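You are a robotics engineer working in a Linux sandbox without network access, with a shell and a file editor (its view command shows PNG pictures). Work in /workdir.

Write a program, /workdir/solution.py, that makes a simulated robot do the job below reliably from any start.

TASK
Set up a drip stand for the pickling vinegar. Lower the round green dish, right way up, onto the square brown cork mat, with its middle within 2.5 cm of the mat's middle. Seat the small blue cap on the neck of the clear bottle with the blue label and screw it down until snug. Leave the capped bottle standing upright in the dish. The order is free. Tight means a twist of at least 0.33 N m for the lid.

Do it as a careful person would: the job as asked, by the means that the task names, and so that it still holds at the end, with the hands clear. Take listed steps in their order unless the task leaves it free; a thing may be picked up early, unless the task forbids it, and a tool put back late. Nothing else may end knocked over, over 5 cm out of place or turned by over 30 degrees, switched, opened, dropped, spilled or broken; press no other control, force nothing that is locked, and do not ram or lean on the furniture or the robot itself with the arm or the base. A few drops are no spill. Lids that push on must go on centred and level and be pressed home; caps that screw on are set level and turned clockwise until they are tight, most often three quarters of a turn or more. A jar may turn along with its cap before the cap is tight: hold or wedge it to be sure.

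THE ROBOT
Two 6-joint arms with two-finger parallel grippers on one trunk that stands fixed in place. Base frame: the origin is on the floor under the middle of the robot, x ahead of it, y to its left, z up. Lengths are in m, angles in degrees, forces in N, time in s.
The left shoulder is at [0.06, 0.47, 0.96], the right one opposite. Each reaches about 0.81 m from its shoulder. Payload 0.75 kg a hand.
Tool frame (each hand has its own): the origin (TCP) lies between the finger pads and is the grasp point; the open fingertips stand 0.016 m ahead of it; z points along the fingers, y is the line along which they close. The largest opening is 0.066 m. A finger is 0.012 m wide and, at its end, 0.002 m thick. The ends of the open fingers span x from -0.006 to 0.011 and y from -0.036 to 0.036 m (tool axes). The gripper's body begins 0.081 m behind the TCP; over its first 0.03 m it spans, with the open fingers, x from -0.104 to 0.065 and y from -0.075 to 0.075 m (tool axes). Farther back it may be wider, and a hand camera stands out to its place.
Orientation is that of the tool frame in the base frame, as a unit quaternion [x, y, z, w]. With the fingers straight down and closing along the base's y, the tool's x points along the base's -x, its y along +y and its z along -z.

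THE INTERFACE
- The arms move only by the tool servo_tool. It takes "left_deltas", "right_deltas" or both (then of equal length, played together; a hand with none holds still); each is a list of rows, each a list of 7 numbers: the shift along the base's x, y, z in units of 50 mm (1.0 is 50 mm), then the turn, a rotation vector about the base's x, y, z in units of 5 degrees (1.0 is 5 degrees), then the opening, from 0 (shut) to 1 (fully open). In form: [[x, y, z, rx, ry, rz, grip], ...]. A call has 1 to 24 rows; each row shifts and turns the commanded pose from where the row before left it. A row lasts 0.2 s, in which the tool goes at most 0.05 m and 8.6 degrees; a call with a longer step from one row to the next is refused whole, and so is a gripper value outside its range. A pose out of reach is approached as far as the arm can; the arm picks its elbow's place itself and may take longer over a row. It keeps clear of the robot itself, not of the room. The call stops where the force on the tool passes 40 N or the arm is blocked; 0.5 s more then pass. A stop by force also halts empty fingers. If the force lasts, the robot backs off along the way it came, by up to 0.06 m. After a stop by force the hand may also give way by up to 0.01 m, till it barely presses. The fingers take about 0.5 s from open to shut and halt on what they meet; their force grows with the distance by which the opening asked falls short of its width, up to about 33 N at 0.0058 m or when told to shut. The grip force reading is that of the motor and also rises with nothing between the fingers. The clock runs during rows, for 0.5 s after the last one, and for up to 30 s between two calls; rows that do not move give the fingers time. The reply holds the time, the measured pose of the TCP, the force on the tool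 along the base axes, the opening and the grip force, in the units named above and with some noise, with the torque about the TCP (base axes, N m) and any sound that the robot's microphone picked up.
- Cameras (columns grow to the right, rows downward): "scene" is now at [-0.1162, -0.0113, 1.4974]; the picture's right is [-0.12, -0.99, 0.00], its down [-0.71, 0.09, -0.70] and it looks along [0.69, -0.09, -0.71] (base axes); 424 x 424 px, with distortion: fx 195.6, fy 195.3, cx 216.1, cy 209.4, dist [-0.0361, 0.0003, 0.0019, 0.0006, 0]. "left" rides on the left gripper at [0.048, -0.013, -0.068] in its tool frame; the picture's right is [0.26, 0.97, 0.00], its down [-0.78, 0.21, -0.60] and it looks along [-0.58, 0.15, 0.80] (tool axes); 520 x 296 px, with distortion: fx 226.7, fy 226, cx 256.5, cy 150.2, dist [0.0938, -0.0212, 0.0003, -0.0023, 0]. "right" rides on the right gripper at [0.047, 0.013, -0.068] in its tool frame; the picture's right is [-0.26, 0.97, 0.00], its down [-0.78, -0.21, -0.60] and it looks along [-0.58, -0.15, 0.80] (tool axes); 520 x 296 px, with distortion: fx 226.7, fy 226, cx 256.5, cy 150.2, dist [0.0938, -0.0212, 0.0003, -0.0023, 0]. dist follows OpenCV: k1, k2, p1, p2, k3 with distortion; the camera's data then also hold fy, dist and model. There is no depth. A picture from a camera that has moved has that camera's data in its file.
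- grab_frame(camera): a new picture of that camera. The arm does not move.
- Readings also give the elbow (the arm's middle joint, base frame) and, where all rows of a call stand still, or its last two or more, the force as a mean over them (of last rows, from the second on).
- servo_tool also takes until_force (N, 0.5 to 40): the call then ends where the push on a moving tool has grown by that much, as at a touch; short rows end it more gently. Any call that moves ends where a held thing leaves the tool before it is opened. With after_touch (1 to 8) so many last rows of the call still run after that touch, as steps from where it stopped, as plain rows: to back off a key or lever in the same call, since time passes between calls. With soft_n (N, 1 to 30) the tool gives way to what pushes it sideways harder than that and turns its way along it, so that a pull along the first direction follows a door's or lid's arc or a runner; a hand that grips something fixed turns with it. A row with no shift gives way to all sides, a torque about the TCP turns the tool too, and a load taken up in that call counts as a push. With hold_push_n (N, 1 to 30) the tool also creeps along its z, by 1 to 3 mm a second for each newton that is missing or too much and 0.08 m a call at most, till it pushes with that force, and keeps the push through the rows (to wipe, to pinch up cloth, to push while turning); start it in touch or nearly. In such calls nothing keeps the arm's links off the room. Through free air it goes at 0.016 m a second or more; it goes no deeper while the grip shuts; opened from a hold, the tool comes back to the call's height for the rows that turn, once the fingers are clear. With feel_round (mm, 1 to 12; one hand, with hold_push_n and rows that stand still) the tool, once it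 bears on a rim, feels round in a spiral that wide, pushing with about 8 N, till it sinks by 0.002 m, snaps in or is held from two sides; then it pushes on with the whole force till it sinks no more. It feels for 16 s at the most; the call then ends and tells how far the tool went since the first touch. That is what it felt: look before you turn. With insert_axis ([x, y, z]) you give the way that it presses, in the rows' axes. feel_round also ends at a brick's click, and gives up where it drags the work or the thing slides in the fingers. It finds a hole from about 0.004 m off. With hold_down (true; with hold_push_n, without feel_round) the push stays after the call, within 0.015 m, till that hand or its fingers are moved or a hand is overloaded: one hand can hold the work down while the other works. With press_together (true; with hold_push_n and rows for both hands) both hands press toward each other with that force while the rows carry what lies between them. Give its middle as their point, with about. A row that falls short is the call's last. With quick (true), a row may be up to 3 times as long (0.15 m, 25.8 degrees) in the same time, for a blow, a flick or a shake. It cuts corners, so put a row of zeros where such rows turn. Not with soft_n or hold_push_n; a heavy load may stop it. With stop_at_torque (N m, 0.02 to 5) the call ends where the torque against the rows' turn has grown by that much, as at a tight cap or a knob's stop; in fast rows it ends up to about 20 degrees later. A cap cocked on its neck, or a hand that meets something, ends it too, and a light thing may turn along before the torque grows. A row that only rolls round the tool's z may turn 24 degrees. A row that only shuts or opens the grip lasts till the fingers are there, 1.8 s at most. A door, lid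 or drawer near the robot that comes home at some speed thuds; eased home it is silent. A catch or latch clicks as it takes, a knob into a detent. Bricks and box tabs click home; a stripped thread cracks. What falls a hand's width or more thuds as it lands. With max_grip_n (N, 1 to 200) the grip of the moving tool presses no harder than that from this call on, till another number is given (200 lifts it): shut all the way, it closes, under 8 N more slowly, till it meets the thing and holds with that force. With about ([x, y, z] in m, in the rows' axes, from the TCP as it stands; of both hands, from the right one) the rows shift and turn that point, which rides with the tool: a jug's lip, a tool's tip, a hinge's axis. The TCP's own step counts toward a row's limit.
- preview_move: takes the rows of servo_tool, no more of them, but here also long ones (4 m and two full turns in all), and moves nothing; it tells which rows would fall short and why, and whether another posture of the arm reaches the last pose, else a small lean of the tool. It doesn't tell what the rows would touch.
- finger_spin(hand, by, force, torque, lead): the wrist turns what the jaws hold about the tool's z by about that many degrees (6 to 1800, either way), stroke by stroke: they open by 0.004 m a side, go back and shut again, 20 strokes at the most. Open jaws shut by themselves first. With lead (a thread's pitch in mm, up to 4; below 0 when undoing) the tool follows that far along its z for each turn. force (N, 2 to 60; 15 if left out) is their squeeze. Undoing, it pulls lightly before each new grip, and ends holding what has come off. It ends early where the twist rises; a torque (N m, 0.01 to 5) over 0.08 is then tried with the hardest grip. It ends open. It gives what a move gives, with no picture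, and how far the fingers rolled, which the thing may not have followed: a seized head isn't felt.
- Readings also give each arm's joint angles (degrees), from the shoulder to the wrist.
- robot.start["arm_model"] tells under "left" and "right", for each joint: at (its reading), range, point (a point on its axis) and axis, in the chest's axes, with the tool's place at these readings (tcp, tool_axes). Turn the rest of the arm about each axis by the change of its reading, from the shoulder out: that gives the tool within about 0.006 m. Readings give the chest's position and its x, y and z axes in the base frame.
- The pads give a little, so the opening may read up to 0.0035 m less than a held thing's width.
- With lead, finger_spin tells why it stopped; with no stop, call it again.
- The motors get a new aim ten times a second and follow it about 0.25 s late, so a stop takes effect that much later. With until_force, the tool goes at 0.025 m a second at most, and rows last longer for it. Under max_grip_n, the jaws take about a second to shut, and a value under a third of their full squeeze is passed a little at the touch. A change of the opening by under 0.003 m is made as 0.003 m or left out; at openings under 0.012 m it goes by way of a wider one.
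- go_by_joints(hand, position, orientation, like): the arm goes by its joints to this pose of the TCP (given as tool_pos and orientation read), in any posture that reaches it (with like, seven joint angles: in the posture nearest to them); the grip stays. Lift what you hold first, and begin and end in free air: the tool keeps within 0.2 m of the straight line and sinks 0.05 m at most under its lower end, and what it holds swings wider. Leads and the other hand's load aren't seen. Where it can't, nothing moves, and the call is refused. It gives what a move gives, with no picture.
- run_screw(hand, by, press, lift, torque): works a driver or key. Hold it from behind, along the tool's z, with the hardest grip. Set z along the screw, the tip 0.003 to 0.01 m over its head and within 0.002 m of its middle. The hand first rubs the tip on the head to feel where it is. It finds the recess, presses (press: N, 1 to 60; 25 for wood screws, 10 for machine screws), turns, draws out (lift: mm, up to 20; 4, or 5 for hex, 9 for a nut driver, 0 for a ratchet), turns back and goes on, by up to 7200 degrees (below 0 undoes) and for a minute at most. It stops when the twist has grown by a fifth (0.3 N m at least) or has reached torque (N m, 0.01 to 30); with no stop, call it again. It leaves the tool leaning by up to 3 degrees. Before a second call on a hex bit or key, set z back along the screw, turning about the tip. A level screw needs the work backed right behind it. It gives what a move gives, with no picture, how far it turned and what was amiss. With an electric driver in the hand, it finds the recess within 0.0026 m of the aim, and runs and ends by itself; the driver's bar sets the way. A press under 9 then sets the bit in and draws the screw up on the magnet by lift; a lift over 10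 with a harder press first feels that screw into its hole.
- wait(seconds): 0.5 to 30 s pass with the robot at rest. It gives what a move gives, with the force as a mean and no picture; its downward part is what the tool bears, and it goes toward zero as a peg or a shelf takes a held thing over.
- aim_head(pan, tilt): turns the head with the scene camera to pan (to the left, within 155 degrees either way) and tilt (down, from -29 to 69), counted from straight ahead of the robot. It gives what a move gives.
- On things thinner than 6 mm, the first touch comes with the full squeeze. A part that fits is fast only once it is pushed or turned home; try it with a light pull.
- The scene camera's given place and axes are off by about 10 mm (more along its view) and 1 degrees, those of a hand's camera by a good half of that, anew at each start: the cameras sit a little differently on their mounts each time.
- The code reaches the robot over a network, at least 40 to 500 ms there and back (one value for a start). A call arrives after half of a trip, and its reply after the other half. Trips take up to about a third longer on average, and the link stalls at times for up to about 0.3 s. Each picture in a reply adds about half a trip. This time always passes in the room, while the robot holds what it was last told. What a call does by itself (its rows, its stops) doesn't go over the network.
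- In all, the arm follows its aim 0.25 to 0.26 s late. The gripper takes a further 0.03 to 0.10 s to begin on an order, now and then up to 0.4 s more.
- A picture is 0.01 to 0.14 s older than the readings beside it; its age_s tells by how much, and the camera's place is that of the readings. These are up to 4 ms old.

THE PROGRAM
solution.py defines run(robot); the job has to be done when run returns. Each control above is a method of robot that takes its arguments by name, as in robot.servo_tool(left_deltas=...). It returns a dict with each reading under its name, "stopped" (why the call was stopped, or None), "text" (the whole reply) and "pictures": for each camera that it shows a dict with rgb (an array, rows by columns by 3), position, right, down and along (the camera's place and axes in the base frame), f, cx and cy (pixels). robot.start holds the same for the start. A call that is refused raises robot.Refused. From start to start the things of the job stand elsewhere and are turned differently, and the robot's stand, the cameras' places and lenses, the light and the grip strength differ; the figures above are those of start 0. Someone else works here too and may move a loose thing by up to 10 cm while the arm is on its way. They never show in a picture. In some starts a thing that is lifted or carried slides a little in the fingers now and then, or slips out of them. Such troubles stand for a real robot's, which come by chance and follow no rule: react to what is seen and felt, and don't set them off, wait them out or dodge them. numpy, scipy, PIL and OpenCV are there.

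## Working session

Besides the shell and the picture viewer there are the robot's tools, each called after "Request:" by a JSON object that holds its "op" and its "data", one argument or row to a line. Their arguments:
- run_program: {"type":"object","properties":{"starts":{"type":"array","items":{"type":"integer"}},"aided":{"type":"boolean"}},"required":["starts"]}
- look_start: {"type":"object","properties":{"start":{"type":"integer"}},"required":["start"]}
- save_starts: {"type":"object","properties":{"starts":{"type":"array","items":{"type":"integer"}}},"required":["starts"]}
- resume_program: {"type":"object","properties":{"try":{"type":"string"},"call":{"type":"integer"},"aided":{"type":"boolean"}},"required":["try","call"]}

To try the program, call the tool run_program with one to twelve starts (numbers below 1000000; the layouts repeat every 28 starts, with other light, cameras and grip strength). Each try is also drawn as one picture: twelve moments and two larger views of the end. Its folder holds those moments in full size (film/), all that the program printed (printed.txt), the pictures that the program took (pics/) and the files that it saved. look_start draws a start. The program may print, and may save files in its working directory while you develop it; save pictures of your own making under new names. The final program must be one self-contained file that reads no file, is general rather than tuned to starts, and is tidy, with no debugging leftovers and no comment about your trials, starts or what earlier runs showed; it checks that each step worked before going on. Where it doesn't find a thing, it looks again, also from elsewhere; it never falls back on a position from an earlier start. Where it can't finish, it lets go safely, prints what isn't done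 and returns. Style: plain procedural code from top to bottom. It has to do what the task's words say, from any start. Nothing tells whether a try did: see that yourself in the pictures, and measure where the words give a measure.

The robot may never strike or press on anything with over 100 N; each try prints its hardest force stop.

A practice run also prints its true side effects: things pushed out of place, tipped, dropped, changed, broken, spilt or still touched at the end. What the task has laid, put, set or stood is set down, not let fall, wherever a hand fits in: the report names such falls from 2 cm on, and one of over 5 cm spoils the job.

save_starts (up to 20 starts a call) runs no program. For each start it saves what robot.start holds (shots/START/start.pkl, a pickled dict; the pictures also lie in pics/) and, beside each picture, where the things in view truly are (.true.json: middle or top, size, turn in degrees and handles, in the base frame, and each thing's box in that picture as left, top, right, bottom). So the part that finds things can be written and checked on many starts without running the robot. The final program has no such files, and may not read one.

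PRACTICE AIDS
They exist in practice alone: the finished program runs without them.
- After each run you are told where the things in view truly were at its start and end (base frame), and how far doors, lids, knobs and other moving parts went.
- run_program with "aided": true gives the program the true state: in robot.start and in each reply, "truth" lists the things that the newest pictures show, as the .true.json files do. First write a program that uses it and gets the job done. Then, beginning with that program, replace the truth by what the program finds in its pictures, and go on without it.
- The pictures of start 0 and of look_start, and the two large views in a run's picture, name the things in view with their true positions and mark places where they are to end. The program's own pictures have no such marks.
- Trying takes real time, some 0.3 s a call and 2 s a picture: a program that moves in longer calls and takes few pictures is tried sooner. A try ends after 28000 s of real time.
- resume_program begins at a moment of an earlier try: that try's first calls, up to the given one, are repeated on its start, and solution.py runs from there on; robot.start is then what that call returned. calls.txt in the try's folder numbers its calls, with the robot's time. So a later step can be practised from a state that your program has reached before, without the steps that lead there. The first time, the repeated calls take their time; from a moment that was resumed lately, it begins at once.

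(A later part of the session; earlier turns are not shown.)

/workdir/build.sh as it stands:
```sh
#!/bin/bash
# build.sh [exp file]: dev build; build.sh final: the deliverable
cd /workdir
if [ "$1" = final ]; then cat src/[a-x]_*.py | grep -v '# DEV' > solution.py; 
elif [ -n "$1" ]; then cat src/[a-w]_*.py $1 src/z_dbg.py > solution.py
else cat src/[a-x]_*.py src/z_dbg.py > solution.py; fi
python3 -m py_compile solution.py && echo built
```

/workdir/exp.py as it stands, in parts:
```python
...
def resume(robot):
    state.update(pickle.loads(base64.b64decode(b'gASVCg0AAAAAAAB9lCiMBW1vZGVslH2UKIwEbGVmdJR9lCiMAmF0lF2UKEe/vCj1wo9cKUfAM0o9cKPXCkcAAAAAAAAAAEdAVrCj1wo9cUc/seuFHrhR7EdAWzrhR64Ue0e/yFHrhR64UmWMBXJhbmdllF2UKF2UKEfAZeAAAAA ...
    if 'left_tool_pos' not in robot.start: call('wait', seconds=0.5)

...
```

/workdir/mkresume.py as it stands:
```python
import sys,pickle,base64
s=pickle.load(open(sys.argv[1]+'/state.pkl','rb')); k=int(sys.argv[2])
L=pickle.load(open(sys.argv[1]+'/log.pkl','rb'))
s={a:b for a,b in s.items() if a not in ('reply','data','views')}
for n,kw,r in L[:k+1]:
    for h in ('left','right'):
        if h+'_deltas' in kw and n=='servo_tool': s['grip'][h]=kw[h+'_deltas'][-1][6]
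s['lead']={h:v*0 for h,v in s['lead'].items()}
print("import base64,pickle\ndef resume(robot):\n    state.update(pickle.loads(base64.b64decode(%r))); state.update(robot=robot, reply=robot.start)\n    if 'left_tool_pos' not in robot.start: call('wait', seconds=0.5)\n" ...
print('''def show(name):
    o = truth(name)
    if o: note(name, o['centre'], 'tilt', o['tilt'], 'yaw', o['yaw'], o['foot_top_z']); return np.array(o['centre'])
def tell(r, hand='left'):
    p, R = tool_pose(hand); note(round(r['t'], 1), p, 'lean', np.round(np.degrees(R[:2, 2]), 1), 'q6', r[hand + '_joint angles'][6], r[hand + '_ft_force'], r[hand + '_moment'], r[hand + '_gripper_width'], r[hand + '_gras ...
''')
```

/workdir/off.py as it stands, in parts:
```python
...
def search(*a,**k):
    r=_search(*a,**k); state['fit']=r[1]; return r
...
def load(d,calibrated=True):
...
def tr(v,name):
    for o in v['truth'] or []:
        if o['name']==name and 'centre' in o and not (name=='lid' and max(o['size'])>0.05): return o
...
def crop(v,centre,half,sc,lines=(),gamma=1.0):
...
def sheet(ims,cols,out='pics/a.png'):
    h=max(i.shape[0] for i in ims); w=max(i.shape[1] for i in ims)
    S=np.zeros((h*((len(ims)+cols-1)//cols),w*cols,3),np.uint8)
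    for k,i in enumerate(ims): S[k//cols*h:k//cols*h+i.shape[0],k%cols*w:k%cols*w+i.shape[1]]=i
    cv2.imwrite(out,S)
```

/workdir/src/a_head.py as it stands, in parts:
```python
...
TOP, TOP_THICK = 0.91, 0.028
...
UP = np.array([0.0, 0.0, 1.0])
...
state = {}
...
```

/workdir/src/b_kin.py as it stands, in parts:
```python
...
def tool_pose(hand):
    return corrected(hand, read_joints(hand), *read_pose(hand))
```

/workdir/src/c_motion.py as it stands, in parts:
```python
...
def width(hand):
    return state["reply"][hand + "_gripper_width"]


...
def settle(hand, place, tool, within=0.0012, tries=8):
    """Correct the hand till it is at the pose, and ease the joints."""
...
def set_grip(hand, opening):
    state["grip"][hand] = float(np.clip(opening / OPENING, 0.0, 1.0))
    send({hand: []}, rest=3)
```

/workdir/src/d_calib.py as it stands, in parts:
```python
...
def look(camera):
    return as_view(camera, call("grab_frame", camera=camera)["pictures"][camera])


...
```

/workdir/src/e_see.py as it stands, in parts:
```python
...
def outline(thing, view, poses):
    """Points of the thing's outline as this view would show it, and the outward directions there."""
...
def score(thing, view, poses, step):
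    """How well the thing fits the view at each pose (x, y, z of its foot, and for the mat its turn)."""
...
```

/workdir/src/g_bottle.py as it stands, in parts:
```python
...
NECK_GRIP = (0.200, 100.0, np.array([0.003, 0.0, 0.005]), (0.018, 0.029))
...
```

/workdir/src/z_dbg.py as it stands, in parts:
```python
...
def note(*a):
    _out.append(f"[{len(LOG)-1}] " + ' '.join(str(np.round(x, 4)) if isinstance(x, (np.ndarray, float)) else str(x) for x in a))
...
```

View /workdir/runs/024_start15/film.png

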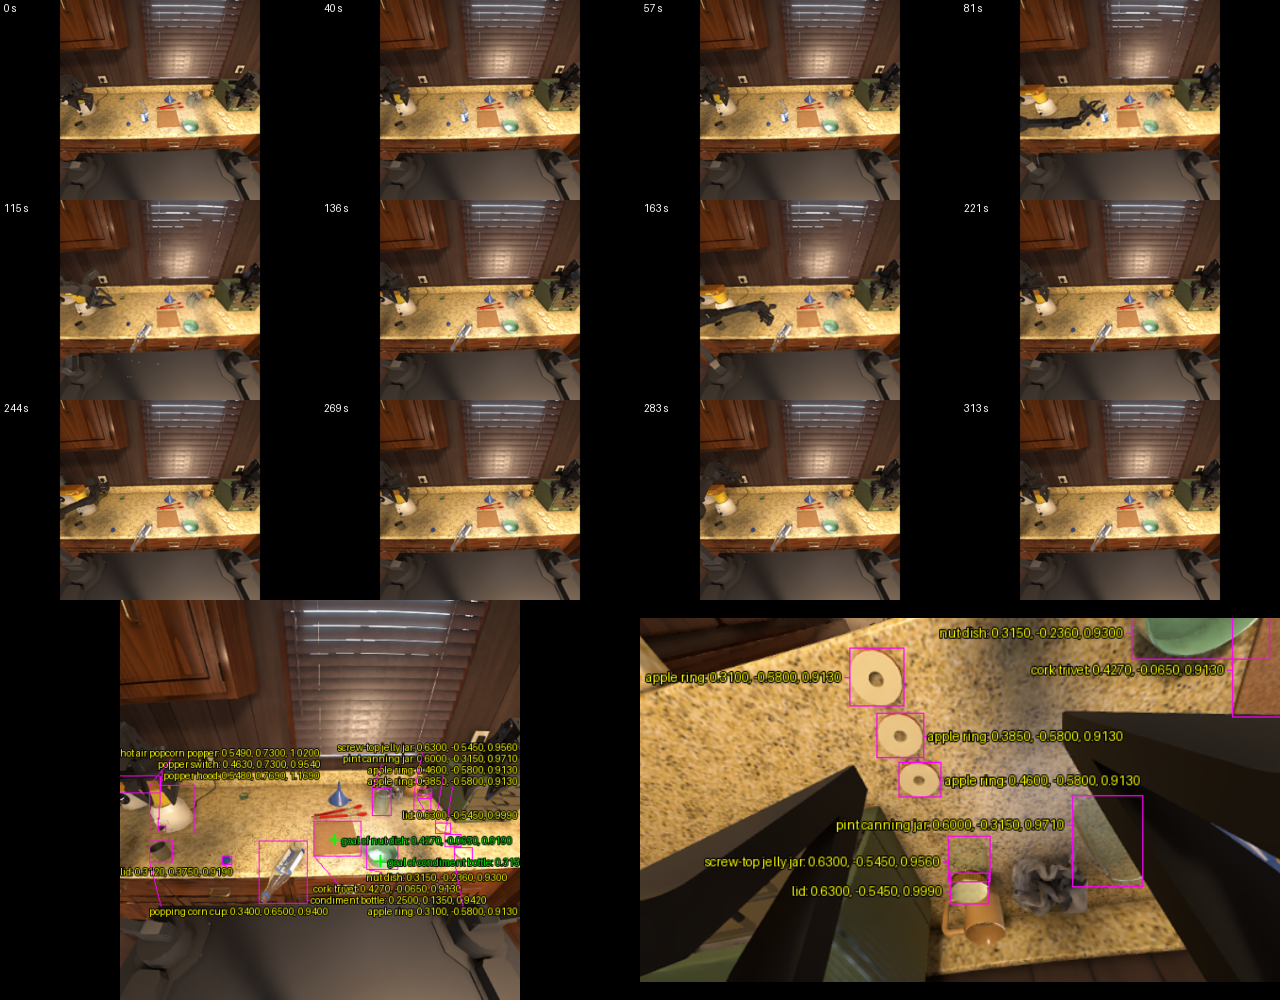

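```bash
cd /workdir && cat t10.py; python3 t10.py runs/024_start15 left 47 74 | cut -c1-220; cat t22.py
```

```text
from off import *
d=sys.argv[1]; L,V=load(d); h=sys.argv[2]; a,b=int(sys.argv[3]),int(sys.argv[4])
for k in range(a,min(b,len(L))):
    n,kw,r=L[k]
    if 'left_tool_pos' not in r: continue
    state['reply']=r
    odd=[l for l in r['text'].split('\n') if not l.startswith(('left_', 'right_', 't:', 'chest', 'head', 'left joints', 'right joints'))]
    print(k,n,round(r['t'],1),np.round(tool_pose(h)[0],4),r[h+'_joint angles'],r[h+'_ft_force'],r[h+'_gripper_width'],r['stopped'],' '.join(odd)[:200])
47 servo_tool 81.6 [0.3996 0.1396 1.1123] [43.7, -3.5, 0.0, 131.6, 3.0, -48.8, 0.3] [5.0, -3.4, 0.0] 0.066 None 
49 servo_tool 83.8 [0.3993 0.1401 1.113 ] [43.7, -3.5, 0.0, 131.6, 3.0, -49.0, 0.1] [7.5, -5.3, -0.6] 0.026 None 
50 servo_tool 85.0 [0.401  0.1391 1.1139] [43.7, -4.6, 0.0, 130.7, 3.5, -44.6, -0.3] [2.7, -1.1, -16.4] 0.026 None 
51 servo_tool 86.0 [0.3978 0.1393 1.142 ] [43.7, -6.4, 0.0, 129.3, 2.5, -45.4, 0.8] [0.3, -1.6, -8.1] 0.0279 None 
52 servo_tool 87.0 [0.3984 0.141  1.142 ] [43.4, -6.4, 0.0, 129.6, 2.2, -45.9, 1.1] [3.3, -8.2, 7.2] 0.0257 None 
53 servo_tool 88.0 [0.3974 0.1408 1.1418] [43.6, -6.5, 0.0, 129.7, 2.6, -46.2, 0.6] [7.9, -8.3, 13.2] 0.0257 None 
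54 servo_tool 89.1 [0.3974 0.1414 1.1418] [43.7, -6.6, 0.0, 129.8, 3.1, -45.9, 0.2] [7.5, -6.3, 7.0] 0.0257 None 
55 servo_tool 90.3 [0.3722 0.1539 1.1424] [44.8, -11.7, 0.0, 134.7, 2.9, -45.6, -0.9] [9.4, -5.7, 7.2] 0.0257 None 
56 servo_tool 91.5 [0.3457 0.1591 1.1392] [46.4, -15.6, 0.0, 139.0, 1.7, -45.7, 0.5] [8.4, -4.0, 9.1] 0.0264 None 
57 servo_tool 92.7 [0.3188 0.1671 1.1322] [48.5, -20.3, 0.0, 143.8, 1.8, -44.6, 1.2] [6.7, -5.3, 7.4] 0.0276 None 
58 servo_tool 93.9 [0.294  0.1754 1.1249] [51.2, -25.1, 0.0, 147.9, 3.4, -42.6, 0.5] [8.3, -5.3, 3.4] 0.0288 None 
59 servo_tool 94.9 [0.2926 0.1755 1.1249] [51.5, -25.3, 0.0, 148.1, 4.0, -42.5, 0.5] [6.5, -2.5, -5.5] 0.0285 None 
60 servo_tool 95.9 [0.2912 0.175  1.1262] [51.2, -25.3, 0.0, 148.1, 2.5, -42.8, 1.7] [0.3, -1.5, -7.1] 0.0285 None 
61 servo_tool 96.9 [0.2931 0.1761 1.1276] [51.1, -25.3, 0.0, 147.9, 3.2, -42.9, 0.9] [-0.1, 0.3, -9.7] 0.0279 None 
62 servo_tool 97.9 [0.2927 0.1758 1.128 ] [51.0, -25.4, 0.0, 147.9, 2.7, -42.7, 0.9] [0.5, -4.4, -9.0] 0.0276 None 
64 servo_tool 99.6 [0.2912 0.1783 1.1303] [51.0, -25.0, 0.0, 148.7, 2.8, -46.0, 0.9] [0.8, 2.2, 11.6] 0.0267 None 
65 servo_tool 100.8 [0.2901 0.1783 1.1296] [51.5, -24.1, 0.0, 149.2, 3.7, -48.7, 0.0] [-5.7, 5.6, 25.3] 0.0267 None 
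66 servo_tool 102.1 [0.2903 0.1776 1.1285] [51.1, -23.7, 0.0, 149.3, 2.8, -49.5, 0.1] [1.4, -3.8, -4.3] 0.0264 stopped in row 1 (left hand): the force on the tool passed its limit at 40 N (the readings are from after the
67 servo_tool 103.2 [0.291  0.1786 1.1285] [50.8, -23.7, 0.0, 149.4, 2.3, -49.5, 0.4] [-1.6, -1.0, 12.4] 0.0264 None stops so far: 1, the hardest at 40 N
68 servo_tool 104.2 [0.2913 0.1788 1.1286] [50.8, -23.7, 0.0, 149.4, 2.6, -49.4, 0.3] [2.5, 0.6, 11.0] 0.0264 None stops so far: 1, the hardest at 40 N
69 servo_tool 105.9 [0.2924 0.1783 1.1174] [50.9, -23.2, 0.0, 149.9, 3.0, -48.5, 0.6] [1.3, 0.7, 4.3] 0.066 None stops so far: 1, the hardest at 40 N
70 servo_tool 107.3 [0.2823 0.189  1.1455] [51.6, -31.8, 0.0, 148.1, 4.5, -36.4, -0.6] [4.7, -2.0, -11.1] 0.066 None stops so far: 1, the hardest at 40 N
71 servo_tool 108.7 [0.2714 0.205  1.1951] [50.7, -40.3, 0.0, 143.8, 2.2, -25.2, 1.7] [3.7, -1.7, -8.8] 0.066 None stops so far: 1, the hardest at 40 N
72 servo_tool 109.7 [0.2675 0.2097 1.2071] [51.0, -42.4, 0.0, 142.5, 3.4, -21.9, 0.4] [3.5, -3.0, -9.0] 0.066 None stops so far: 1, the hardest at 40 N
73 servo_tool 115.3 [0.2389 0.2446 1.2618] [51.1, -34.0, 0.0, 93.2, 3.0, 72.1, 0.8] [-3.0, 3.6, -12.1] 0.066 None stops so far: 1, the hardest at 40 N
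from off import *
L,V=load(sys.argv[1]); ims=[]
for v in V:
    if v['call'] in map(int,sys.argv[2:]):
        im=v['rgb'][:,:,::-1].copy()
        if v['camera']!='scene': im=im[::-1,::-1].copy()
        cv2.putText(im,f"{v['call']} {v['camera']}",(3,14),0,0.5,(0,255,255),1); ims.append(im)
sheet(ims,3)
```

```bash
cd /workdir && python3 - <<'EOF'
from off import *
L,V=load('runs/024_start15')
ims=[]
for v in V:
    if v['call'] in (48,63,76):
        b=tr(v,'condiment bottle'); print(v['call'],v['camera'],b and {k:b[k] for k in ('centre','tilt','foot_top_z')})
        if v['camera']=='scene': ims.append(crop(v,np.array([.3,.17,1.03]),60,4.4,[],1))
        else: ims.append(cv2.resize(v['rgb'][::-1,::-1,::-1],(928,528)))
cv2.imwrite('pics/a.png',np.hstack(ims[1:]))
cv2.imwrite('pics/b.png',ims[0])
EOF
for d in runs/019_start* runs/020_start* runs/024_start*; do python3 - $d <<'EOF'
import sys,pickle,re
d=sys.argv[1]; L=pickle.load(open(d+'/log.pkl','rb')); N=open(d+'/notes.txt').read().split('\n')
for i,l in enumerate(N):
    if '> carry_bottle' in l:
        a=int(l[1:l.index(']')]); b=[int(m[1:m.index(']')]) for m in N[i:] if 'set_down' in m][0]
        print(d[5:],a,' '.join('%.1f'%(L[k][2]['left_gripper_width']*1000) for k in range(a,b+5)), 'F', L[a][2]['left_grasp_force'])
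EOF
done
```

```text
48 left {'centre': [0.405, 0.13, 1.026], 'tilt': 0, 'foot_top_z': [0.91, 1.143]}
63 scene {'centre': [0.346, 0.141, 1.025], 'tilt': 26, 'foot_top_z': [0.905, 1.145]}
76 scene {'centre': [0.25, 0.135, 0.942], 'tilt': 91, 'foot_top_z': [0.9, 0.983]}Traceback (most recent call last):
  File "<stdin>", line 6, in <module>
  File "<stdin>", line 6, in <genexpr>
KeyError: 'left_gripper_width'
Traceback (most recent call last):
  File "<stdin>", line 6, in <module>
  File "<stdin>", line 6, in <genexpr>
KeyError: 'left_gripper_width'
Traceback (most recent call last):
  File "<stdin>", line 6, in <module>
  File "<stdin>", line 6, in <genexpr>
KeyError: 'left_gripper_width'
Traceback (most recent call last):
  File "<stdin>", line 6, in <module>
  File "<stdin>", line 6, in <genexpr>
KeyError: 'left_gripper_width'
Traceback (most recent call last):
  File "<stdin>", line 6, in <module>
  File "<stdin>", line 6, in <genexpr>
KeyError: 'left_gripper_width'
Traceback (most recent call last):
  File "<stdin>", line 6, in <module>
  File "<stdin>", line 6, in <genexpr>
KeyError: 'left_gripper_width'
Traceback (most recent call last):
  File "<stdin>", line 6, in <module>
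  File "<stdin>", line 6, in <genexpr>
KeyError: 'left_gripper_width'
Traceback (most recent call last):
  File "<stdin>", line 6, in <module>
  File "<stdin>", line 6, in <genexpr>
KeyError: 'left_gripper_width'
Traceback (most recent call last):
  File "<stdin>", line 6, in <module>
  File "<stdin>", line 6, in <genexpr>
KeyError: 'left_gripper_width'
Traceback (most recent call last):
  File "<stdin>", line 6, in <module>
  File "<stdin>", line 6, in <genexpr>
KeyError: 'left_gripper_width'
Traceback (most recent call last):
  File "<stdin>", line 6, in <module>
  File "<stdin>", line 6, in <genexpr>
KeyError: 'left_gripper_width'
Traceback (most recent call last):
  File "<stdin>", line 6, in <module>
  File "<stdin>", line 6, in <genexpr>
KeyError: 'left_gripper_width'
Traceback (most recent call last):
  File "<stdin>", line 6, in <module>
  File "<stdin>", line 6, in <genexpr>
KeyError: 'left_gripper_width'
Traceback (most recent call last):
  File "<stdin>", line 6, in <module>
  File "<stdin>", line 6, in <genexpr>
KeyError: 'left_gripper_width'
Traceback (most recent call last):
  File "<stdin>", line 6, in <module>
  File "<stdin>", line 6, in <genexpr>
KeyError: 'left_gripper_width'
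```

View /workdir/pics/a.png

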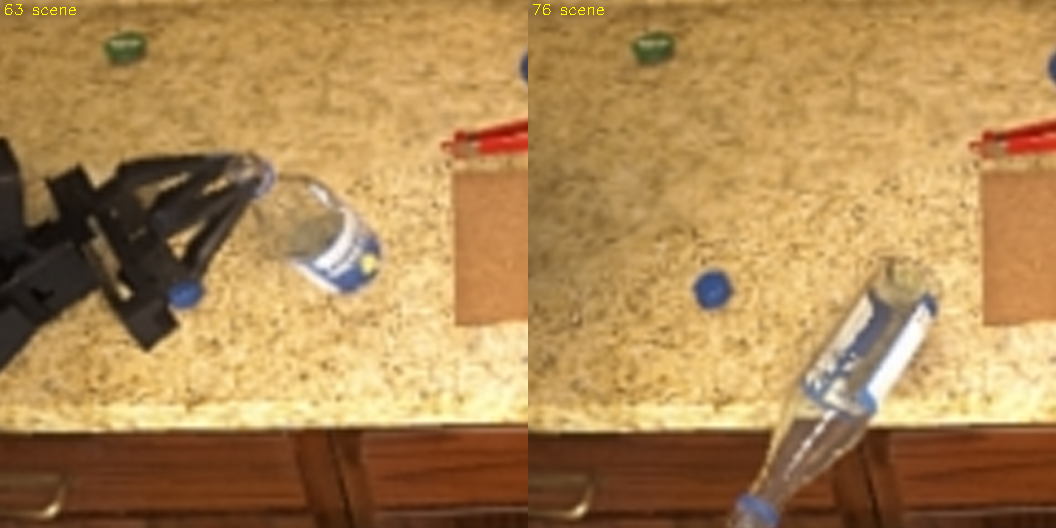

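View /workdir/pics/b.png

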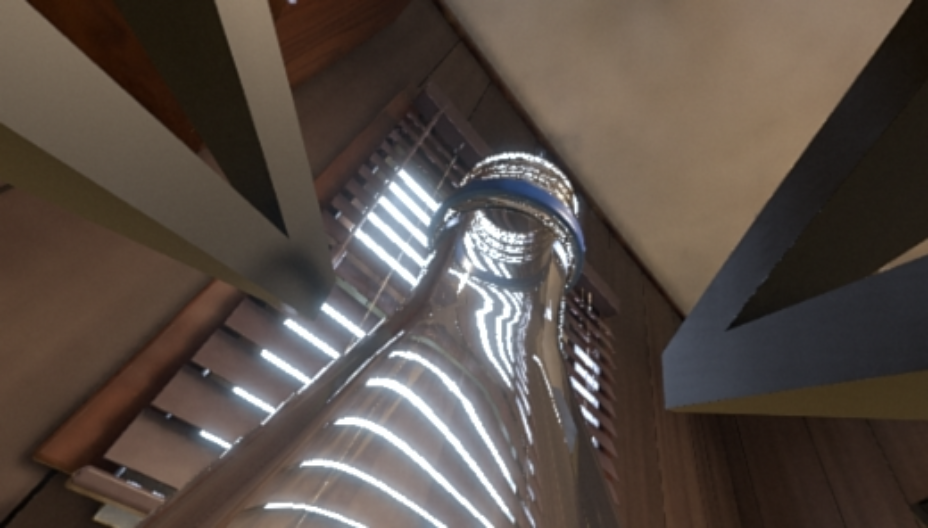

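```bash
cd /workdir && cat > t55.py <<'EOF'
import sys,pickle,re
for d in sys.argv[1:]:
    L=pickle.load(open(d+'/log.pkl','rb')); N=open(d+'/notes.txt').read().split('\n')
    for i,l in enumerate(N):
        for name,h in (('carry_bottle','left'),('carry_dish','right')):
          if '> '+name in l:
            a=int(l[1:l.index(']')]); b=[int(m[1:m.index(']')]) for m in N[i:] if 'set_down' in m or 'SETBACK' in m][0]
            R=[L[k][2] for k in range(a,b+4) if h+'_gripper_width' in L[k][2]]
            print(d[5:],name[6:],a,' '.join('%.1f'%(r[h+'_gripper_width']*1000) for r in R), 'F', sorted(set(round(r[h+'_grasp_force']) for r in R)))
EOF
python3 t55.py runs/019_start* runs/020_start* runs/024_start* | cut -c1-210; python3 - <<'EOF'
import pickle
L=pickle.load(open('/workdir/runs/024_start15/log.pkl','rb'))
print(L[51][2]['text'][:900]); print(L[51][1])
EOF
```

```text
019_start14 bottle 46 25.4 25.4 25.2 25.2 25.2 25.2 25.2 25.2 25.2 25.2 25.2 25.2 25.2 25.2 25.2 25.2 25.2 F [32, 33]
019_start14 bottle 133 25.4 25.4 25.4 25.4 25.4 25.4 25.4 25.4 25.4 25.4 F [33]
019_start17 bottle 80 26.3 26.3 26.3 26.3 26.3 26.3 26.3 26.3 26.3 26.3 F [32, 33]
019_start21 bottle 82 25.7 25.7 25.7 25.7 25.7 25.7 25.7 25.7 25.7 25.7 25.7 25.7 25.7 25.7 25.7 25.7 25.7 25.7 F [33, 34]
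019_start21 bottle 303 25.7 25.7 25.7 25.7 25.7 25.7 25.7 25.7 25.7 25.7 25.7 25.7 25.7 25.7 25.7 25.7 25.7 25.7 25.7 25.7 25.7 F [32, 33]
019_start7 bottle 346 25.5 25.5 25.5 25.5 24.4 24.2 24.2 24.2 24.2 24.2 24.2 24.2 24.2 24.2 24.2 F [32, 33, 34]
019_start8 bottle 44 26.3 26.3 26.3 26.3 26.3 26.3 26.3 26.3 26.3 26.3 26.3 26.3 26.3 26.3 26.3 26.3 F [33]
019_start8 bottle 303 26.3 26.3 26.3 26.3 26.3 26.3 26.3 26.3 26.3 26.3 26.3 26.3 26.3 26.3 F [33]
019_start9 bottle 80 25.2 24.8 24.8 24.8 24.8 24.8 24.8 24.8 24.8 24.8 24.8 24.8 24.8 24.8 F [32, 33]
019_start9 bottle 268 24.1 24.1 24.1 24.1 24.1 24.1 24.1 24.1 24.1 24.1 24.1 24.1 24.1 24.1 F [32, 33, 34]
020_start14 bottle 83 24.1 24.1 24.1 24.1 24.1 24.1 24.1 24.1 24.1 24.1 24.1 24.1 24.1 24.1 24.1 24.1 F [32, 33, 34]
020_start14 dish 499 2.3 2.3 2.3 2.3 2.3 2.3 2.3 2.3 2.3 2.3 2.3 2.3 2.3 2.3 F [32, 33, 34]
020_start14 bottle 541 23.9 23.9 23.9 23.9 23.9 23.9 23.9 23.9 23.9 23.9 23.9 23.9 23.9 23.9 23.9 23.9 F [32, 33]
020_start17 bottle 84 26.4 26.4 26.4 26.4 26.4 26.4 26.4 26.4 26.4 26.4 F [32, 33]
020_start17 dish 239 2.4 2.4 2.4 2.4 2.4 2.4 2.4 2.4 2.4 2.4 2.4 2.4 2.4 2.4 2.4 2.4 F [32, 33, 34]
020_start17 bottle 283 26.8 26.8 26.8 26.8 26.8 26.8 26.8 26.8 26.8 26.8 26.8 26.8 26.6 26.6 26.6 26.6 F [32, 33]
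020_start7 dish 298 3.0 3.0 3.0 3.0 3.0 3.0 3.0 3.0 3.0 3.0 3.0 3.0 3.0 3.0 3.0 3.0 F [33]
020_start7 bottle 341 26.5 24.8 24.6 24.6 24.6 24.6 24.6 24.6 24.6 24.6 24.6 24.6 24.6 24.6 24.6 24.6 F [0, 33, 34]
024_start10 dish 250 4.1 4.1 4.1 4.1 4.1 4.1 4.1 4.1 4.1 4.1 4.1 4.1 4.1 4.1 F [28, 29, 30]
024_start10 bottle 291 25.5 25.5 25.5 25.5 25.5 25.5 25.5 25.5 25.5 25.5 25.5 25.5 25.5 25.5 25.5 25.5 25.5 F [28, 29, 30]
024_start11 bottle 45 24.2 23.5 23.6 23.6 23.5 23.5 23.5 23.5 23.5 23.5 23.5 23.5 F [32]
024_start11 dish 238 2.4 2.4 2.4 2.4 2.4 2.4 2.4 2.4 2.4 2.4 2.4 2.4 2.4 2.4 F [32, 33]
024_start11 bottle 280 23.2 23.2 23.2 23.2 23.2 23.2 23.2 23.2 23.2 23.2 23.2 23.2 23.2 23.2 23.2 23.2 F [32]
024_start13 bottle 50 25.7 25.7 25.7 25.7 25.7 25.7 25.7 25.7 25.7 25.7 F [26, 27]
024_start13 dish 210 2.3 2.3 2.3 2.3 2.3 2.3 2.3 2.3 2.3 2.3 2.3 2.3 2.3 2.3 2.3 2.3 2.3 F [26]
024_start13 bottle 256 24.2 24.2 24.2 24.2 24.2 24.2 24.2 24.2 24.2 24.2 24.2 24.2 24.2 24.2 24.2 24.2 F [25, 26]
024_start14 bottle 84 24.3 24.2 24.1 24.1 24.1 24.1 24.1 24.1 24.1 24.1 24.1 24.1 24.1 24.1 24.1 24.1 F [33, 34]
024_start14 dish 251 4.4 4.4 4.4 4.4 4.4 4.4 4.4 4.4 4.4 4.4 4.4 4.4 4.4 4.4 4.4 4.4 F [32, 33, 34]
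024_start14 bottle 298 23.9 23.9 23.9 23.9 23.9 23.9 23.9 23.9 23.9 23.9 23.9 23.9 23.9 23.9 23.9 23.9 F [32, 33, 34]
024_start15 bottle 49 26.0 26.0 27.9 25.7 25.7 25.7 25.7 26.4 27.6 28.8 28.5 28.5 27.9 27.6 26.7 26.7 26.4 F [0, 30]
024_start7 dish 176 2.3 2.3 2.3 2.3 2.3 2.3 2.3 2.3 2.3 2.3 2.3 2.3 2.3 2.3 F [33]
024_start7 bottle 218 25.5 25.5 25.5 25.5 25.5 25.5 25.5 25.5 25.5 25.5 25.5 25.5 25.5 25.5 25.5 25.5 F [33]
t: 86.0
left_tool_pos: [0.4057, 0.1482, 1.1451]
left_orientation: [0.209, 0.59, -0.297, 0.721]
left_ft_force: [0.3, -1.6, -8.1]
left_moment: [0.26, 0.37, 0.05]
left_gripper_width: 0.0279
left_grasp_force: 0.1
left_joint angles: [43.7, -6.4, 0.0, 129.3, 2.5, -45.4, 0.8]
left_elbow: [0.0779, 0.452, 1.2649]
right_tool_pos: [0.2953, -0.4724, 1.2035]
right_orientation: [0.001, 1.0, 0.0, 0.002]
right_ft_force: [2.0, -0.3, 1.7]
right_moment: [0.01, 0.0, -0.02]
right_gripper_width: 0.066
right_grasp_force: 0.0
right_joint angles: [-0.6, -17.2, 0.0, 79.6, 0.0, 117.3, -0.6]
right_elbow: [0.0279, -0.47, 1.264]
left joints allow a turn about the tool's z of: [170.0, -170.0]
chest position: [-0.0002, -0.0, 0.9601]
chest axes: [[1.0, 0.0, 0.0], [0.0, 1.0, 0.0], [0.0, 0.0, 1.0]]
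head pan, tilt: [-1.7, 34.8]
{'left_deltas': [[-0.028105568471102904, 0.04170524148355392, 0.36283571277006654, -0.4052023077937242, -0.40339457349024493, -0.048738364906540106, 0.0]]}
```

```bash
cd /workdir && cat > t56.py <<'EOF'
from off import *
import glob
for d in sorted(glob.glob('runs/0*')):
    try: L=pickle.load(open(d+'/log.pkl','rb'))
    except Exception: continue
    g={'left':1,'right':1}; prev={}
    for k,(n,kw,r) in enumerate(L):
        for h in g:
            was=g[h]
            if n=='servo_tool' and h+'_deltas' in kw: g[h]=kw[h+'_deltas'][-1][6]
            if h+'_gripper_width' not in r: continue
            w,f=r[h+'_gripper_width'],r[h+'_grasp_force']
            if was==0 and g[h]==0 and h in prev and (f<15 or abs(w-prev[h][0])>.0009) and w<.034:
                print(d[5:],k,h,'t %.1f->%.1f'%(prev[h][2],r['t']),'w %.1f->%.1f'%(prev[h][0]*1e3,w*1e3),'F',f,'z %.3f->%.3f'%(prev[h][1],r[h+'_tool_pos'][2]), [l for l in r['text'].split('\n') if 'sound' in l or 'left the' in l][:1], (r['stopped'] or '')[:60])
            prev[h]=(w,r[h+'_tool_pos'][2],r['t'])
EOF
python3 t56.py | cut -c1-200 | awk '$1>"004"' | head -60
```

```text
008_start12 44 left t 67.8->69.0 w 25.2->24.0 F 30.5 z 1.115->1.132 [] 
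011_start12 17 left t 167.7->169.2 w 14.6->0.0 F 23.4 z 1.141->1.141 [] stopped in row 5 (left hand): the torque grew by the amount 
015_start12 57 left t 237.9->240.8 w 29.8->28.8 F 30.1 z 1.143->1.144 [] stopped in row 7 (left hand): the torque grew by the amount 
015_start12 79 left t 258.4->262.6 w 28.6->24.4 F 29.8 z 1.143->1.144 [] 
015_start12 81 left t 262.6->265.6 w 24.4->0.0 F 23.0 z 1.144->1.147 ['stopped in row 6 (left hand): the held thing left the tool; the commanded pose is now the measured one'] stopped in row 6 (left h
017_start12 194 right t 267.9->269.7 w 2.4->0.0 F 23.4 z 0.962->0.968 ['stopped in row 2 (right hand): the held thing left the tool; the commanded pose is now the measured one'] stopped in row 2 (righ
018_start0 276 left t 429.8->431.1 w 24.6->23.2 F 32.8 z 1.121->1.161 [] 
019_start7 351 left t 381.8->382.9 w 25.5->24.4 F 33.0 z 1.180->1.184 [] 
019_start8 220 right t 303.5->304.4 w 2.5->6.8 F 0.1 z 0.957->0.970 [] 
019_start8 221 right t 304.4->305.4 w 6.8->0.0 F 26.0 z 0.970->0.973 ['stopped in row 1 (right hand): the held thing left the tool; the commanded pose is now the measured one'] stopped in row 1 (right
020_start7 342 left t 365.0->366.2 w 25.5->26.5 F 0.1 z 1.111->1.126 [] 
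020_start7 343 left t 366.2->367.2 w 26.5->24.8 F 32.9 z 1.126->1.167 [] 
024_start15 51 left t 85.0->86.0 w 26.0->27.9 F 0.1 z 1.117->1.145 [] 
024_start15 52 left t 86.0->87.0 w 27.9->25.7 F 29.7 z 1.145->1.145 [] 
024_start15 57 left t 91.5->92.7 w 26.4->27.6 F 30.1 z 1.142->1.135 [] 
024_start15 58 left t 92.7->93.9 w 27.6->28.8 F 30.0 z 1.135->1.128 [] 
```

```bash
cd /workdir && cat > t57.py <<'EOF'
from off import *
for d in sys.argv[1:]:
    L,V=load(d); N=open(d+'/notes.txt').read().split('\n')
    for i,l in enumerate(N):
        if '> set_down' in l:
            a=int(l[1:l.index(']')]); h=l.split()[-1]; out=[]
            pre=[m for m in N[:i] if '> grasp '+h in m][-1]; g=int(pre[1:pre.index(']')])+1
            state['reply']=L[g][2]; z0=tool_pose(h)[0][2]
            for k in range(a-1,a+22):
                n,kw,r=L[k]
                if 'left_tool_pos' not in r: continue
                state['reply']=r; rel=n=='servo_tool' and kw[h+'_deltas'][-1][6]>0
                out.append('%s%.0f(%.0f)'%('R' if rel else '',(tool_pose(h)[0][2]-z0)*1000,r[h+'_ft_force'][2]))
                if rel: break
            t=[o for o in L[a][2].get('truth') or [] if o['name']=='condiment bottle']
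            print(d[5:],pre.split()[-1][:3],' '.join(out), (t[0]['tilt'],round((t[0]['foot_top_z'][0]-.91)*1000)) if t and 'bottle' in pre else '')
EOF
python3 t57.py runs/018_start0 runs/020_start* runs/024_start{7,10,11,13,14} 2>&1 | sort -s -k2,2 | cut -c1-200
```

```text
                                              ~~^^^^^^^^^^^^^
  File "/workdir/t57.py", line 12, in <module>
KeyError: 'right_deltas'
Traceback (most recent call last):
018_start0 bot 13(4) 1(2) 0(-3) R2(-6) (1, 18)
018_start0 bot 63(2) 47(3) 38(3) 28(1) 19(1) 14(5) 13(1) 13(8) 13(0) R13(2) (2, 64)
020_start14 bot 19(-7) 18(4) 3(4) 1(5) 1(-3) R1(-2) (2, 18)
018_start0 cap 12(6) 11(0) 5(6) 1(6) 1(-1) R1(-1) 
020_start14 cap 10(5) 10(-3) 0(6) -0(-1) R-0(-0) 
020_start14 cap 109(5) 21(5) 11(6) 5(6) -1(7) -1(-0) R-1(0) 
018_start0 dis 15(2) 7(6) 6(-2) 6(1) R6(2) 
    state['reply']=r; rel=n=='servo_tool' and kw[h+'_deltas'][-1][6]>0
```

```bash
cd /workdir && sed -i "s/kw\[h+'_deltas'\]\[-1\]\[6\]>0/kw.get(h+'_deltas',[[0]*7])[-1][6]>0/" t57.py && python3 t57.py runs/018_start0 runs/020_start* runs/024_start{7,10,11,13,14} 2>&1 | sort -s -k2,2 | cut -c1-200; cat off.py
```

```text
018_start0 bot 13(4) 1(2) 0(-3) R2(-6) (1, 18)
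018_start0 bot 63(2) 47(3) 38(3) 28(1) 19(1) 14(5) 13(1) 13(8) 13(0) R13(2) (2, 64)
020_start14 bot 19(-7) 18(4) 3(4) 1(5) 1(-3) R1(-2) (2, 18)
020_start14 bot 5(2) 5(1) 5(8) 5(9) 5(12) 5(7) R5(0) (0, 0)
020_start14 bot 67(-10) 60(2) 48(3) 38(2) 28(2) 19(2) 11(3) 11(-2) R12(-3) (1, 66)
020_start17 bot 20(-3) 17(3) 3(5) 0(7) 0(-10) R1(-6) (1, 19)
020_start17 bot 70(-6) 65(1) 51(3) 43(3) 32(2) 23(3) 14(3) 10(3) 10(-3) R12(-3) (1, 69)
020_start7 bot 68(-8) 63(3) 48(4) 39(3) 29(3) 20(4) 20(7) 20(10) 20(11) 20(9) R9(4) (2, 57)
024_start7 bot 70(-4) 64(4) 51(2) 43(3) 31(3) 23(3) 13(3) 11(4) 10(4) 10(5) 10(-1) R10(-2) (1, 69)
024_start10 bot 67(-8) 61(2) 47(3) 38(1) 27(3) 18(3) 11(4) 10(-3) 11(4) 11(-0) R11(2) (1, 66)
024_start11 bot 17(-9) 13(4) 1(5) 1(-2) R2(-1) (2, 16)
024_start11 bot 69(-10) 63(2) 50(3) 42(3) 31(2) 22(4) 11(2) 10(4) 10(3) 10(-2) 10(-2) R10(-4) (0, 69)
024_start13 bot 19(-5) 14(-1) 1(6) 0(-4) R2(-2) (2, 18)
024_start13 bot 67(-8) 62(3) 48(4) 38(3) 29(3) 19(2) 11(3) 11(-5) R12(-2) (1, 66)
024_start14 bot 19(-7) 16(4) 1(6) 1(-1) R1(-8) (2, 17)
024_start14 bot 67(-4) 60(1) 48(-1) 37(3) 29(2) 20(3) 10(3) 11(-2) 10(-3) 10(-3) R11(-2) (1, 67)
018_start0 cap 12(6) 11(0) 5(6) 1(6) 1(-1) R1(-1) 
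020_start14 cap 10(5) 10(-3) 0(6) -0(-1) R-0(-0) 
020_start14 cap 109(5) 21(5) 11(6) 5(6) -1(7) -1(-0) R-1(0) 
020_start17 cap 11(4) 11(-4) 4(7) -0(6) -1(3) R-1(2) 
024_start14 cap 8(-2) 8(1) 2(6) 1(3) R1(-2) 
018_start0 dis 15(2) 7(6) 6(-2) 6(1) R6(2) 
020_start14 dis 24(-10) 24(-5) 15(2) 5(11) 6(-7) R6(-6) 
020_start17 dis 24(-8) 25(-8) 16(4) 8(4) 8(2) R8(0) 
020_start7 dis 24(-8) 24(-1) 16(4) 9(4) 6(-4) 6(-1) R6(-0) 
024_start7 dis 24(-7) 24(-2) 15(3) 9(6) 7(6) 7(-3) R7(-1) 
024_start10 dis 24(-7) 25(-6) 18(4) 6(6) 6(-1) R6(1) 
024_start11 dis 24(-6) 25(-5) 16(3) 8(6) 6(8) 6(1) R6(2) 
024_start13 dis 24(-7) 24(1) 15(2) 5(7) 5(0) R6(-1) 
024_start14 dis 24(-9) 29(-8) 17(-2) 7(2) 9(-11) 11(-10) 9(3) 7(-3) R7(-1) 
import sys,time,pickle,glob,os
for f in sorted(glob.glob('src/[a-w]_*.py')): exec(compile(open(f).read(),f,'exec'))
np.set_printoptions(precision=4,suppress=True,linewidth=160)
_search=search
def search(*a,**k):
    r=_search(*a,**k); state['fit']=r[1]; return r
def note(*a): print(*a)
class Rb: pass
def load(d,calibrated=True):
    L=pickle.load(open(d+'/log.pkl','rb')); rb=Rb(); rb.start=L[0][2]; begin(rb); views=[]
    if calibrated and os.path.exists(d+'/state.pkl'):
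        s=pickle.load(open(d+'/state.pkl','rb')); state['offsets']=s['offsets']; state['mounts']=s['mounts']
    for k,(n,kw,r) in enumerate(L):
        if 'left_tool_pos' in r: state['reply']=r
        for c,p in r['pictures'].items():
            v=as_view(c,p); v['call']=k; v['truth']=r.get('truth'); v['reply']=state['reply']; views.append(v)
    if calibrated and 'balance' in s: state['balance']=s['balance']
    else:
        W=[v for v in views if v['call']<27]
        for v in W: v['grain']=grain_from_above(v)
        balance_colours(W)
    return L,views
NAME={'cap':'lid','dish':'nut dish','mat':'cork trivet','open bottle':'condiment bottle','capped bottle':'condiment bottle','head':'condiment bottle','ring':'condiment bottle'}
def tr(v,name):
    for o in v['truth'] or []:
        if o['name']==name and 'centre' in o and not (name=='lid' and max(o['size'])>0.05): return o
def circ(c,r,n=48):
    a=np.linspace(0,2*np.pi,n); return np.array(c)+r*np.c_[np.cos(a),np.sin(a),0*a]
def crop(v,centre,half,sc,lines=(),gamma=1.0):
    c=project(v,np.array(centre,float)); M=np.array([[sc,0,(half-c[0])*sc],[0,sc,(half-c[1])*sc]])
    im=cv2.warpAffine(v['rgb'][:,:,::-1],M,(int(2*half*sc),)*2,flags=cv2.INTER_CUBIC)
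    im=(255*(im/255.)**gamma).astype(np.uint8)
    for P,col in lines:
        px=project(v,P)@M[:,:2].T+M[:,2]
        if abs(px).max()<1e4: cv2.polylines(im,[np.round(px*16).astype(np.int32)],False,col,1,cv2.LINE_AA,4)
    if v['camera']!='scene': im=im[::-1,::-1].copy()
    cv2.putText(im,f"{v.get('call','')} {v['camera']}",(3,14),0,0.5,(0,255,255),1)
    return im
def sheet(ims,cols,out='pics/a.png'):
    h=max(i.shape[0] for i in ims); w=max(i.shape[1] for i in ims)
    S=np.zeros((h*((len(ims)+cols-1)//cols),w*cols,3),np.uint8)
    for k,i in enumerate(ims): S[k//cols*h:k//cols*h+i.shape[0],k%cols*w:k%cols*w+i.shape[1]]=i
    cv2.imwrite(out,S)
```

```bash
cd /workdir && grep -n -B3 'grasp left bottle' runs/024_start13/notes.txt | tail -4 | cut -c1-120; cat > /tmp/body.py <<'EOF'
def run(robot):
    resume(robot)
    state['held'] = {'left': None, 'right': None}
    p0, tool = tool_pose('left')
    for dh in (0, .006, .011, .016, .021, .026, .030):
        set_grip('left', .045)
        settle('left', p0 + UP * dh, tool)
        set_grip('left', 0)
        v = look('left'); note(dh, tool_pose('left')[0] - p0, width('left'))
    set_grip('left', .05)
EOF
python3 mkresume.py runs/024_start15 48 > exp.py; cat /tmp/body.py >> exp.py; ./build.sh exp.py
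```

```text
77-[243] see capped bottle scene [0.2937 0.163  0.91  ] fit 0.75 err [-8.3 -0. ] tilt 0 foot 0.91
78-[247] see head left [0.2993 0.1633 0.91  ] fit 0.34 err [-2.7  0.3] tilt 0 foot 0.91
79-[254] see head left [0.3    0.1653 0.91  ] fit 0.56 err [-2.   2.3] tilt 0 foot 0.91
80:[254] > grasp left bottle
built
```

Request:
{"op": "resume_program", "data": {
  "try": "024_start15",
  "call": 48,
  "aided": true
}}

```text
start 15: the program ran to its end; ended at 134 s after 46 calls; force stops 0; side effects: none; picture: runs/025_start15/film.png
truly, at the start (base frame, m): nut dish middle [0.315, -0.236, 0.93], turned -92.0 degrees; cork trivet middle [0.427, -0.065, 0.913], turned -88.0 degrees; condiment bottle middle [0.405, 0.13, 1.026], turned -19.0 degrees; nut dish top [0.315, -0.236, 0.914], turned -92.0 degrees; apple ring middle [0.31, -0.58, 0.913], turned -90.0 degrees; apple ring middle [0.385, -0.58, 0.913], turned -90.0 degrees; popping corn cup middle [0.34, 0.65, 0.94], turned -90.0 degrees; apple ring middle [0.46, -0.58, 0.913], turned -90.0 degrees; lid middle [0.37, 0.27, 0.919], turned -90.0 degrees; popper switch middle [0.463, 0.73, 0.954], turned to 0.0 degrees (shut 0.0, open 60.0); lid middle [0.63, -0.545, 0.999], turned -90.0 degrees; popper hood middle [0.548, 0.769, 1.169], turned to -0.0 degrees (shut 0.0, open 100.0); pint canning jar middle [0.6, -0.315, 0.971], turned -90.0 degrees; screw-top jelly jar middle [0.63, -0.545, 0.956], turned -90.0 degrees; hot air popcorn popper middle [0.549, 0.73, 1.02], turned -90.0 degrees; jar cabinet right drawer middle [0.462, 0.424, 0.755], slid to 0.0 (shut 0.0, open 0.368)
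truly, at the end (base frame, m): nut dish middle [0.315, -0.236, 0.93], turned -92.0 degrees; cork trivet middle [0.427, -0.065, 0.913], turned -88.0 degrees; condiment bottle middle [0.405, 0.13, 1.026], turned -19.0 degrees; nut dish top [0.315, -0.236, 0.914], turned -92.0 degrees; lid middle [0.37, 0.27, 0.919], turned -90.0 degrees; apple ring middle [0.31, -0.58, 0.913], turned -90.0 degrees; apple ring middle [0.385, -0.58, 0.913], turned -90.0 degrees; apple ring middle [0.46, -0.58, 0.913], turned -90.0 degrees; tongs middle [0.586, -0.099, 0.925], turned -80.0 degrees; lid middle [0.63, -0.545, 0.999], turned -90.0 degrees; pint canning jar middle [0.6, -0.315, 0.971], turned -90.0 degrees; screw-top jelly jar middle [0.63, -0.545, 0.956], turned -90.0 degrees; funnel middle [0.7, -0.115, 0.972], turned -90.0 degrees
truly, parts that move: popper switch turns from 0 (shut) to 60 (open) degrees: 0 at the start, 0 to 0 on the way, 0 at the end; popper hood turns from 0 (shut) to 100 (open) degrees: -0 at the start, -0 to -0 on the way, -0 at the end; jar cabinet right drawer slides from 0 (shut) to 368 (open) mm: 0 at the start, 0 to 0 on the way, 0 at the end; window cabinet right drawer slides from 0 (shut) to 368 (open) mm: 0 at the start, 0 to 0 on the way, 0 at the end; blind slat turns from 0 (shut) to 72 (open) degrees: 0 at the start, 0 to 0 on the way, 0 at the end; blind slat turns from 0 (shut) to 72 (open) degrees: 0 at the start, 0 to 0 on the way, 0 at the end; blind slat turns from 0 (shut) to 72 (open) degrees: 0 at the start, 0 to 0 on the way, 0 at the end; blind slat turns from 0 (shut) to 72 (open) degrees: 0 at the start, 0 to 0 on the way, 0 at the end
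```

```bash
cd /workdir && cat runs/025_start15/notes.txt; python3 mkresume.py runs/024_start13 254 > exp.py; sed 's/(0, .006, .011, .016, .021, .026, .030)/(0, .005, .009, .013, .018, .026)/' /tmp/body.py >> exp.py; ./build.sh exp.py
```

```text
[4] 0 [-0.0004  0.0002 -0.0002] 0.026
[10] 0.006 [-0.0003 -0.0004  0.0086] 0.0257
[16] 0.011 [0.0004 0.0003 0.0137] 0.0257
[22] 0.016 [-0.0002 -0.0007  0.0164] 0.0254
[31] 0.021 [-0.0001  0.0003  0.0214] 0.0254
[39] 0.026 [-0.0008  0.0009  0.0241] 0.0257
[45] 0.03 [-0.0001  0.0001  0.0309] 0.0254
built
```

Request:
{"op": "resume_program", "data": {
  "try": "024_start13",
  "call": 254,
  "aided": true
}}

```text
start 13: the program ran to its end; ended at 333 s after 43 calls; force stops 0; side effects: none; picture: runs/026_start13/film.png
truly, at the start (base frame, m): nut dish middle [0.363, -0.313, 0.93], turned 80.0 degrees; cork trivet middle [0.444, -0.02, 0.913], turned -90.0 degrees; condiment bottle middle [0.345, 0.185, 1.026], turned -29.0 degrees; nut dish top [0.363, -0.313, 0.914], turned 80.0 degrees; apple ring middle [0.31, -0.58, 0.913], turned -90.0 degrees; apple ring middle [0.385, -0.58, 0.913], turned -90.0 degrees; popping corn cup middle [0.34, 0.65, 0.94], turned -90.0 degrees; apple ring middle [0.46, -0.58, 0.913], turned -90.0 degrees; lid middle [0.37, 0.27, 0.919], turned -90.0 degrees; popper switch middle [0.463, 0.73, 0.954], turned to 0.0 degrees (shut 0.0, open 60.0); hot air popcorn popper middle [0.549, 0.73, 1.02], turned -90.0 degrees; lid middle [0.674, -0.5, 0.999], turned -90.0 degrees; screw-top jelly jar middle [0.674, -0.5, 0.956], turned -90.0 degrees; jar cabinet right drawer middle [0.462, 0.424, 0.755], slid to 0.0 (shut 0.0, open 0.368); window cabinet right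 drawer middle [0.463, -0.534, 0.756], slid to 0.0 (shut 0.0, open 0.368); pint canning jar middle [0.644, -0.27, 0.971], turned -90.0 degrees
truly, at the end (base frame, m): nut dish middle [0.44, -0.02, 0.936], turned 103.0 degrees; cork trivet middle [0.444, -0.02, 0.913], turned -90.0 degrees; condiment bottle middle [0.301, 0.164, 1.026], turned -38.0 degrees; nut dish top [0.44, -0.02, 0.92], turned 103.0 degrees; lid middle [0.301, 0.164, 1.138], turned 119.0 degrees; apple ring middle [0.31, -0.58, 0.913], turned -90.0 degrees; apple ring middle [0.385, -0.58, 0.913], turned -90.0 degrees; apple ring middle [0.46, -0.58, 0.913], turned -90.0 degrees; tongs middle [0.63, -0.054, 0.925], turned -80.0 degrees; lid middle [0.674, -0.5, 0.999], turned -90.0 degrees
truly, parts that move: popper switch turns from 0 (shut) to 60 (open) degrees: 0 at the start, 0 to 0 on the way, 0 at the end; jar cabinet right drawer slides from 0 (shut) to 368 (open) mm: 0 at the start, 0 to 0 on the way, 0 at the end; window cabinet right drawer slides from 0 (shut) to 368 (open) mm: 0 at the start, 0 to 0 on the way, 0 at the end; blind slat turns from 0 (shut) to 72 (open) degrees: 0 at the start, 0 to 0 on the way, 0 at the end; blind slat turns from 0 (shut) to 72 (open) degrees: 0 at the start, 0 to 0 on the way, 0 at the end; blind slat turns from 0 (shut) to 72 (open) degrees: 0 at the start, 0 to 0 on the way, 0 at the end; blind slat turns from 0 (shut) to 72 (open) degrees: 0 at the start, 0 to 0 on the way, 0 at the end; blind slat turns from 0 (shut) to 72 (open) degrees: 0 at the start, 0 to 0 on the way, 0 at the end
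```

```bash
cd /workdir && cat runs/026_start13/notes.txt; cat > t58.py <<'EOF'
from off import *
ims=[]
for d,part in (('runs/025_start15','ring'),('runs/026_start13','head')):
    L,V=load(d)
    for v in V:
        if v['camera']!='left' or v['call']==0: continue
        state['reply']=v['reply']; P,R=tool_pose('left')
        foot=P+R@NECK_GRIP[2]-UP*NECK_GRIP[0]
        side=R[:,1]
        pose,f=search(part,v,foot-UP*.015,np.c_[[UP*.022,side*.004],np.zeros(2)],.002)
        zs=np.arange(-.04,.0101,.002); sc=score(part,v,np.c_[foot+np.outer(zs,UP),0*zs],.002)
        print(d[-7:],v['call'],'grip h %.1f'%((P[2]-TOP)*1000),'found %.1f'%((P[2]-pose[2])*1000),'%.2f'%f,' '.join('%2.0f'%(s*100) for s in sc))
        ims.append(crop(v,P+UP*.005,85,1.5,[(outline(part,v,pose[None])[0][0],(0,255,0))],0.7))
sheet(ims,5)
EOF
python3 t58.py
```

```text
[6] 0 [ 0.0005  0.0008 -0.0001] 0.0242
[12] 0.005 [-0.0004 -0.      0.0063] 0.023
[18] 0.009 [-0.0004 -0.0003  0.0094] 0.0261
[23] 0.013 [ 0.0002 -0.0001  0.0129] 0.0281
[31] 0.018 [ 0.0001 -0.0007  0.0168] 0.0281
[42] 0.026 [-0.0004 -0.0001  0.0265] 0.0289
start15 4 grip h 202.7 found 203.3 0.33 -8 -6 -6 -4 -3 -3 -2  0  4  7  3  1  1  0 -4 -11 -8  7 20 25 29 24  7 -7 -13 -7
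start15 10 grip h 211.6 found 211.0 0.29 -2  1 -0 -1  3 -0  5  6  5  2  0 -6 -10 -3 12 18 24 20 -2 -13 -15 -7  0  4  7  3
start15 16 grip h 216.6 found 216.4 0.32  1  4  4  2  0 -0 -1 -2 -2 -9 -9  8 16 31 24 12 -11 -17 -10 -2  3  5  3 -2 -8 -11
start15 22 grip h 219.4 found 218.7 0.27  4  1 -1 -1  3  2  2  0 -10 -10  8 13 25 21  2 -12 -22 -5 -2  3  6  3 -1 -9 -9 -8
start15 31 grip h 224.3 found 222.9 0.23  0 -2 -1  3  3 -1 -4  2  6 16 17 -0 -10 -14 -2  3  6  8  5 -1 -5 -7 -7 -8 -6 -6
start15 39 grip h 227.0 found 227.1 0.24 -0  3 -2 -3 -5  2 13 13 20  8 -13 -19 -7 -1  7  8  9  7 -1 -5 -5 -7 -7 -9 -8 -7
start15 45 grip h 233.9 found 233.3 0.42  5 -18 -12 13 31 27  1 -19 -18 -10  1  1  3  5  6  1  1  1 -3 -3 -3 -5 -4 -6 -4 -4
start13 6 grip h 201.6 found 196.6 0.47  3  5  3  2  2  1  0  0 -1 -5 -9 -14 -12 -7 -2 -2  1  3  5 10 15 32 44 45 35 26
start13 12 grip h 208.0 found 202.2 0.39  7  7  5  1  2  2  1 -5 -12 -10 -6 -2 -0  1  2  5 10 12 22 38 44 39 29 19 17 14
start13 18 grip h 211.1 found 207.7 0.46  5  4  3  2 -4 -13 -15 -8 -3  2  5  8  9  9 10 17 34 47 41 31 22 17 18 16 15 14
start13 23 grip h 214.6 found 208.6 0.36 -0 -3 -8 -12 -16 -11 -6  2  3  4  3  5  3  6 13 29 39 38 24 16 16 12 11  9  7  7
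start13 31 grip h 218.5 found 213.3 0.37  0 -5 -13 -12 -5  4  6  8  8  6  6  7 11 30 41 37 28 20 17 14 10  6  5  4 -2 -10
start13 42 grip h 228.2 found 226.4 0.45  6  1  2  6  8 12 19 37 48 37 26 26 24 14  9  8  7  9  5 -3 -9 -1  4  3  2  2
```

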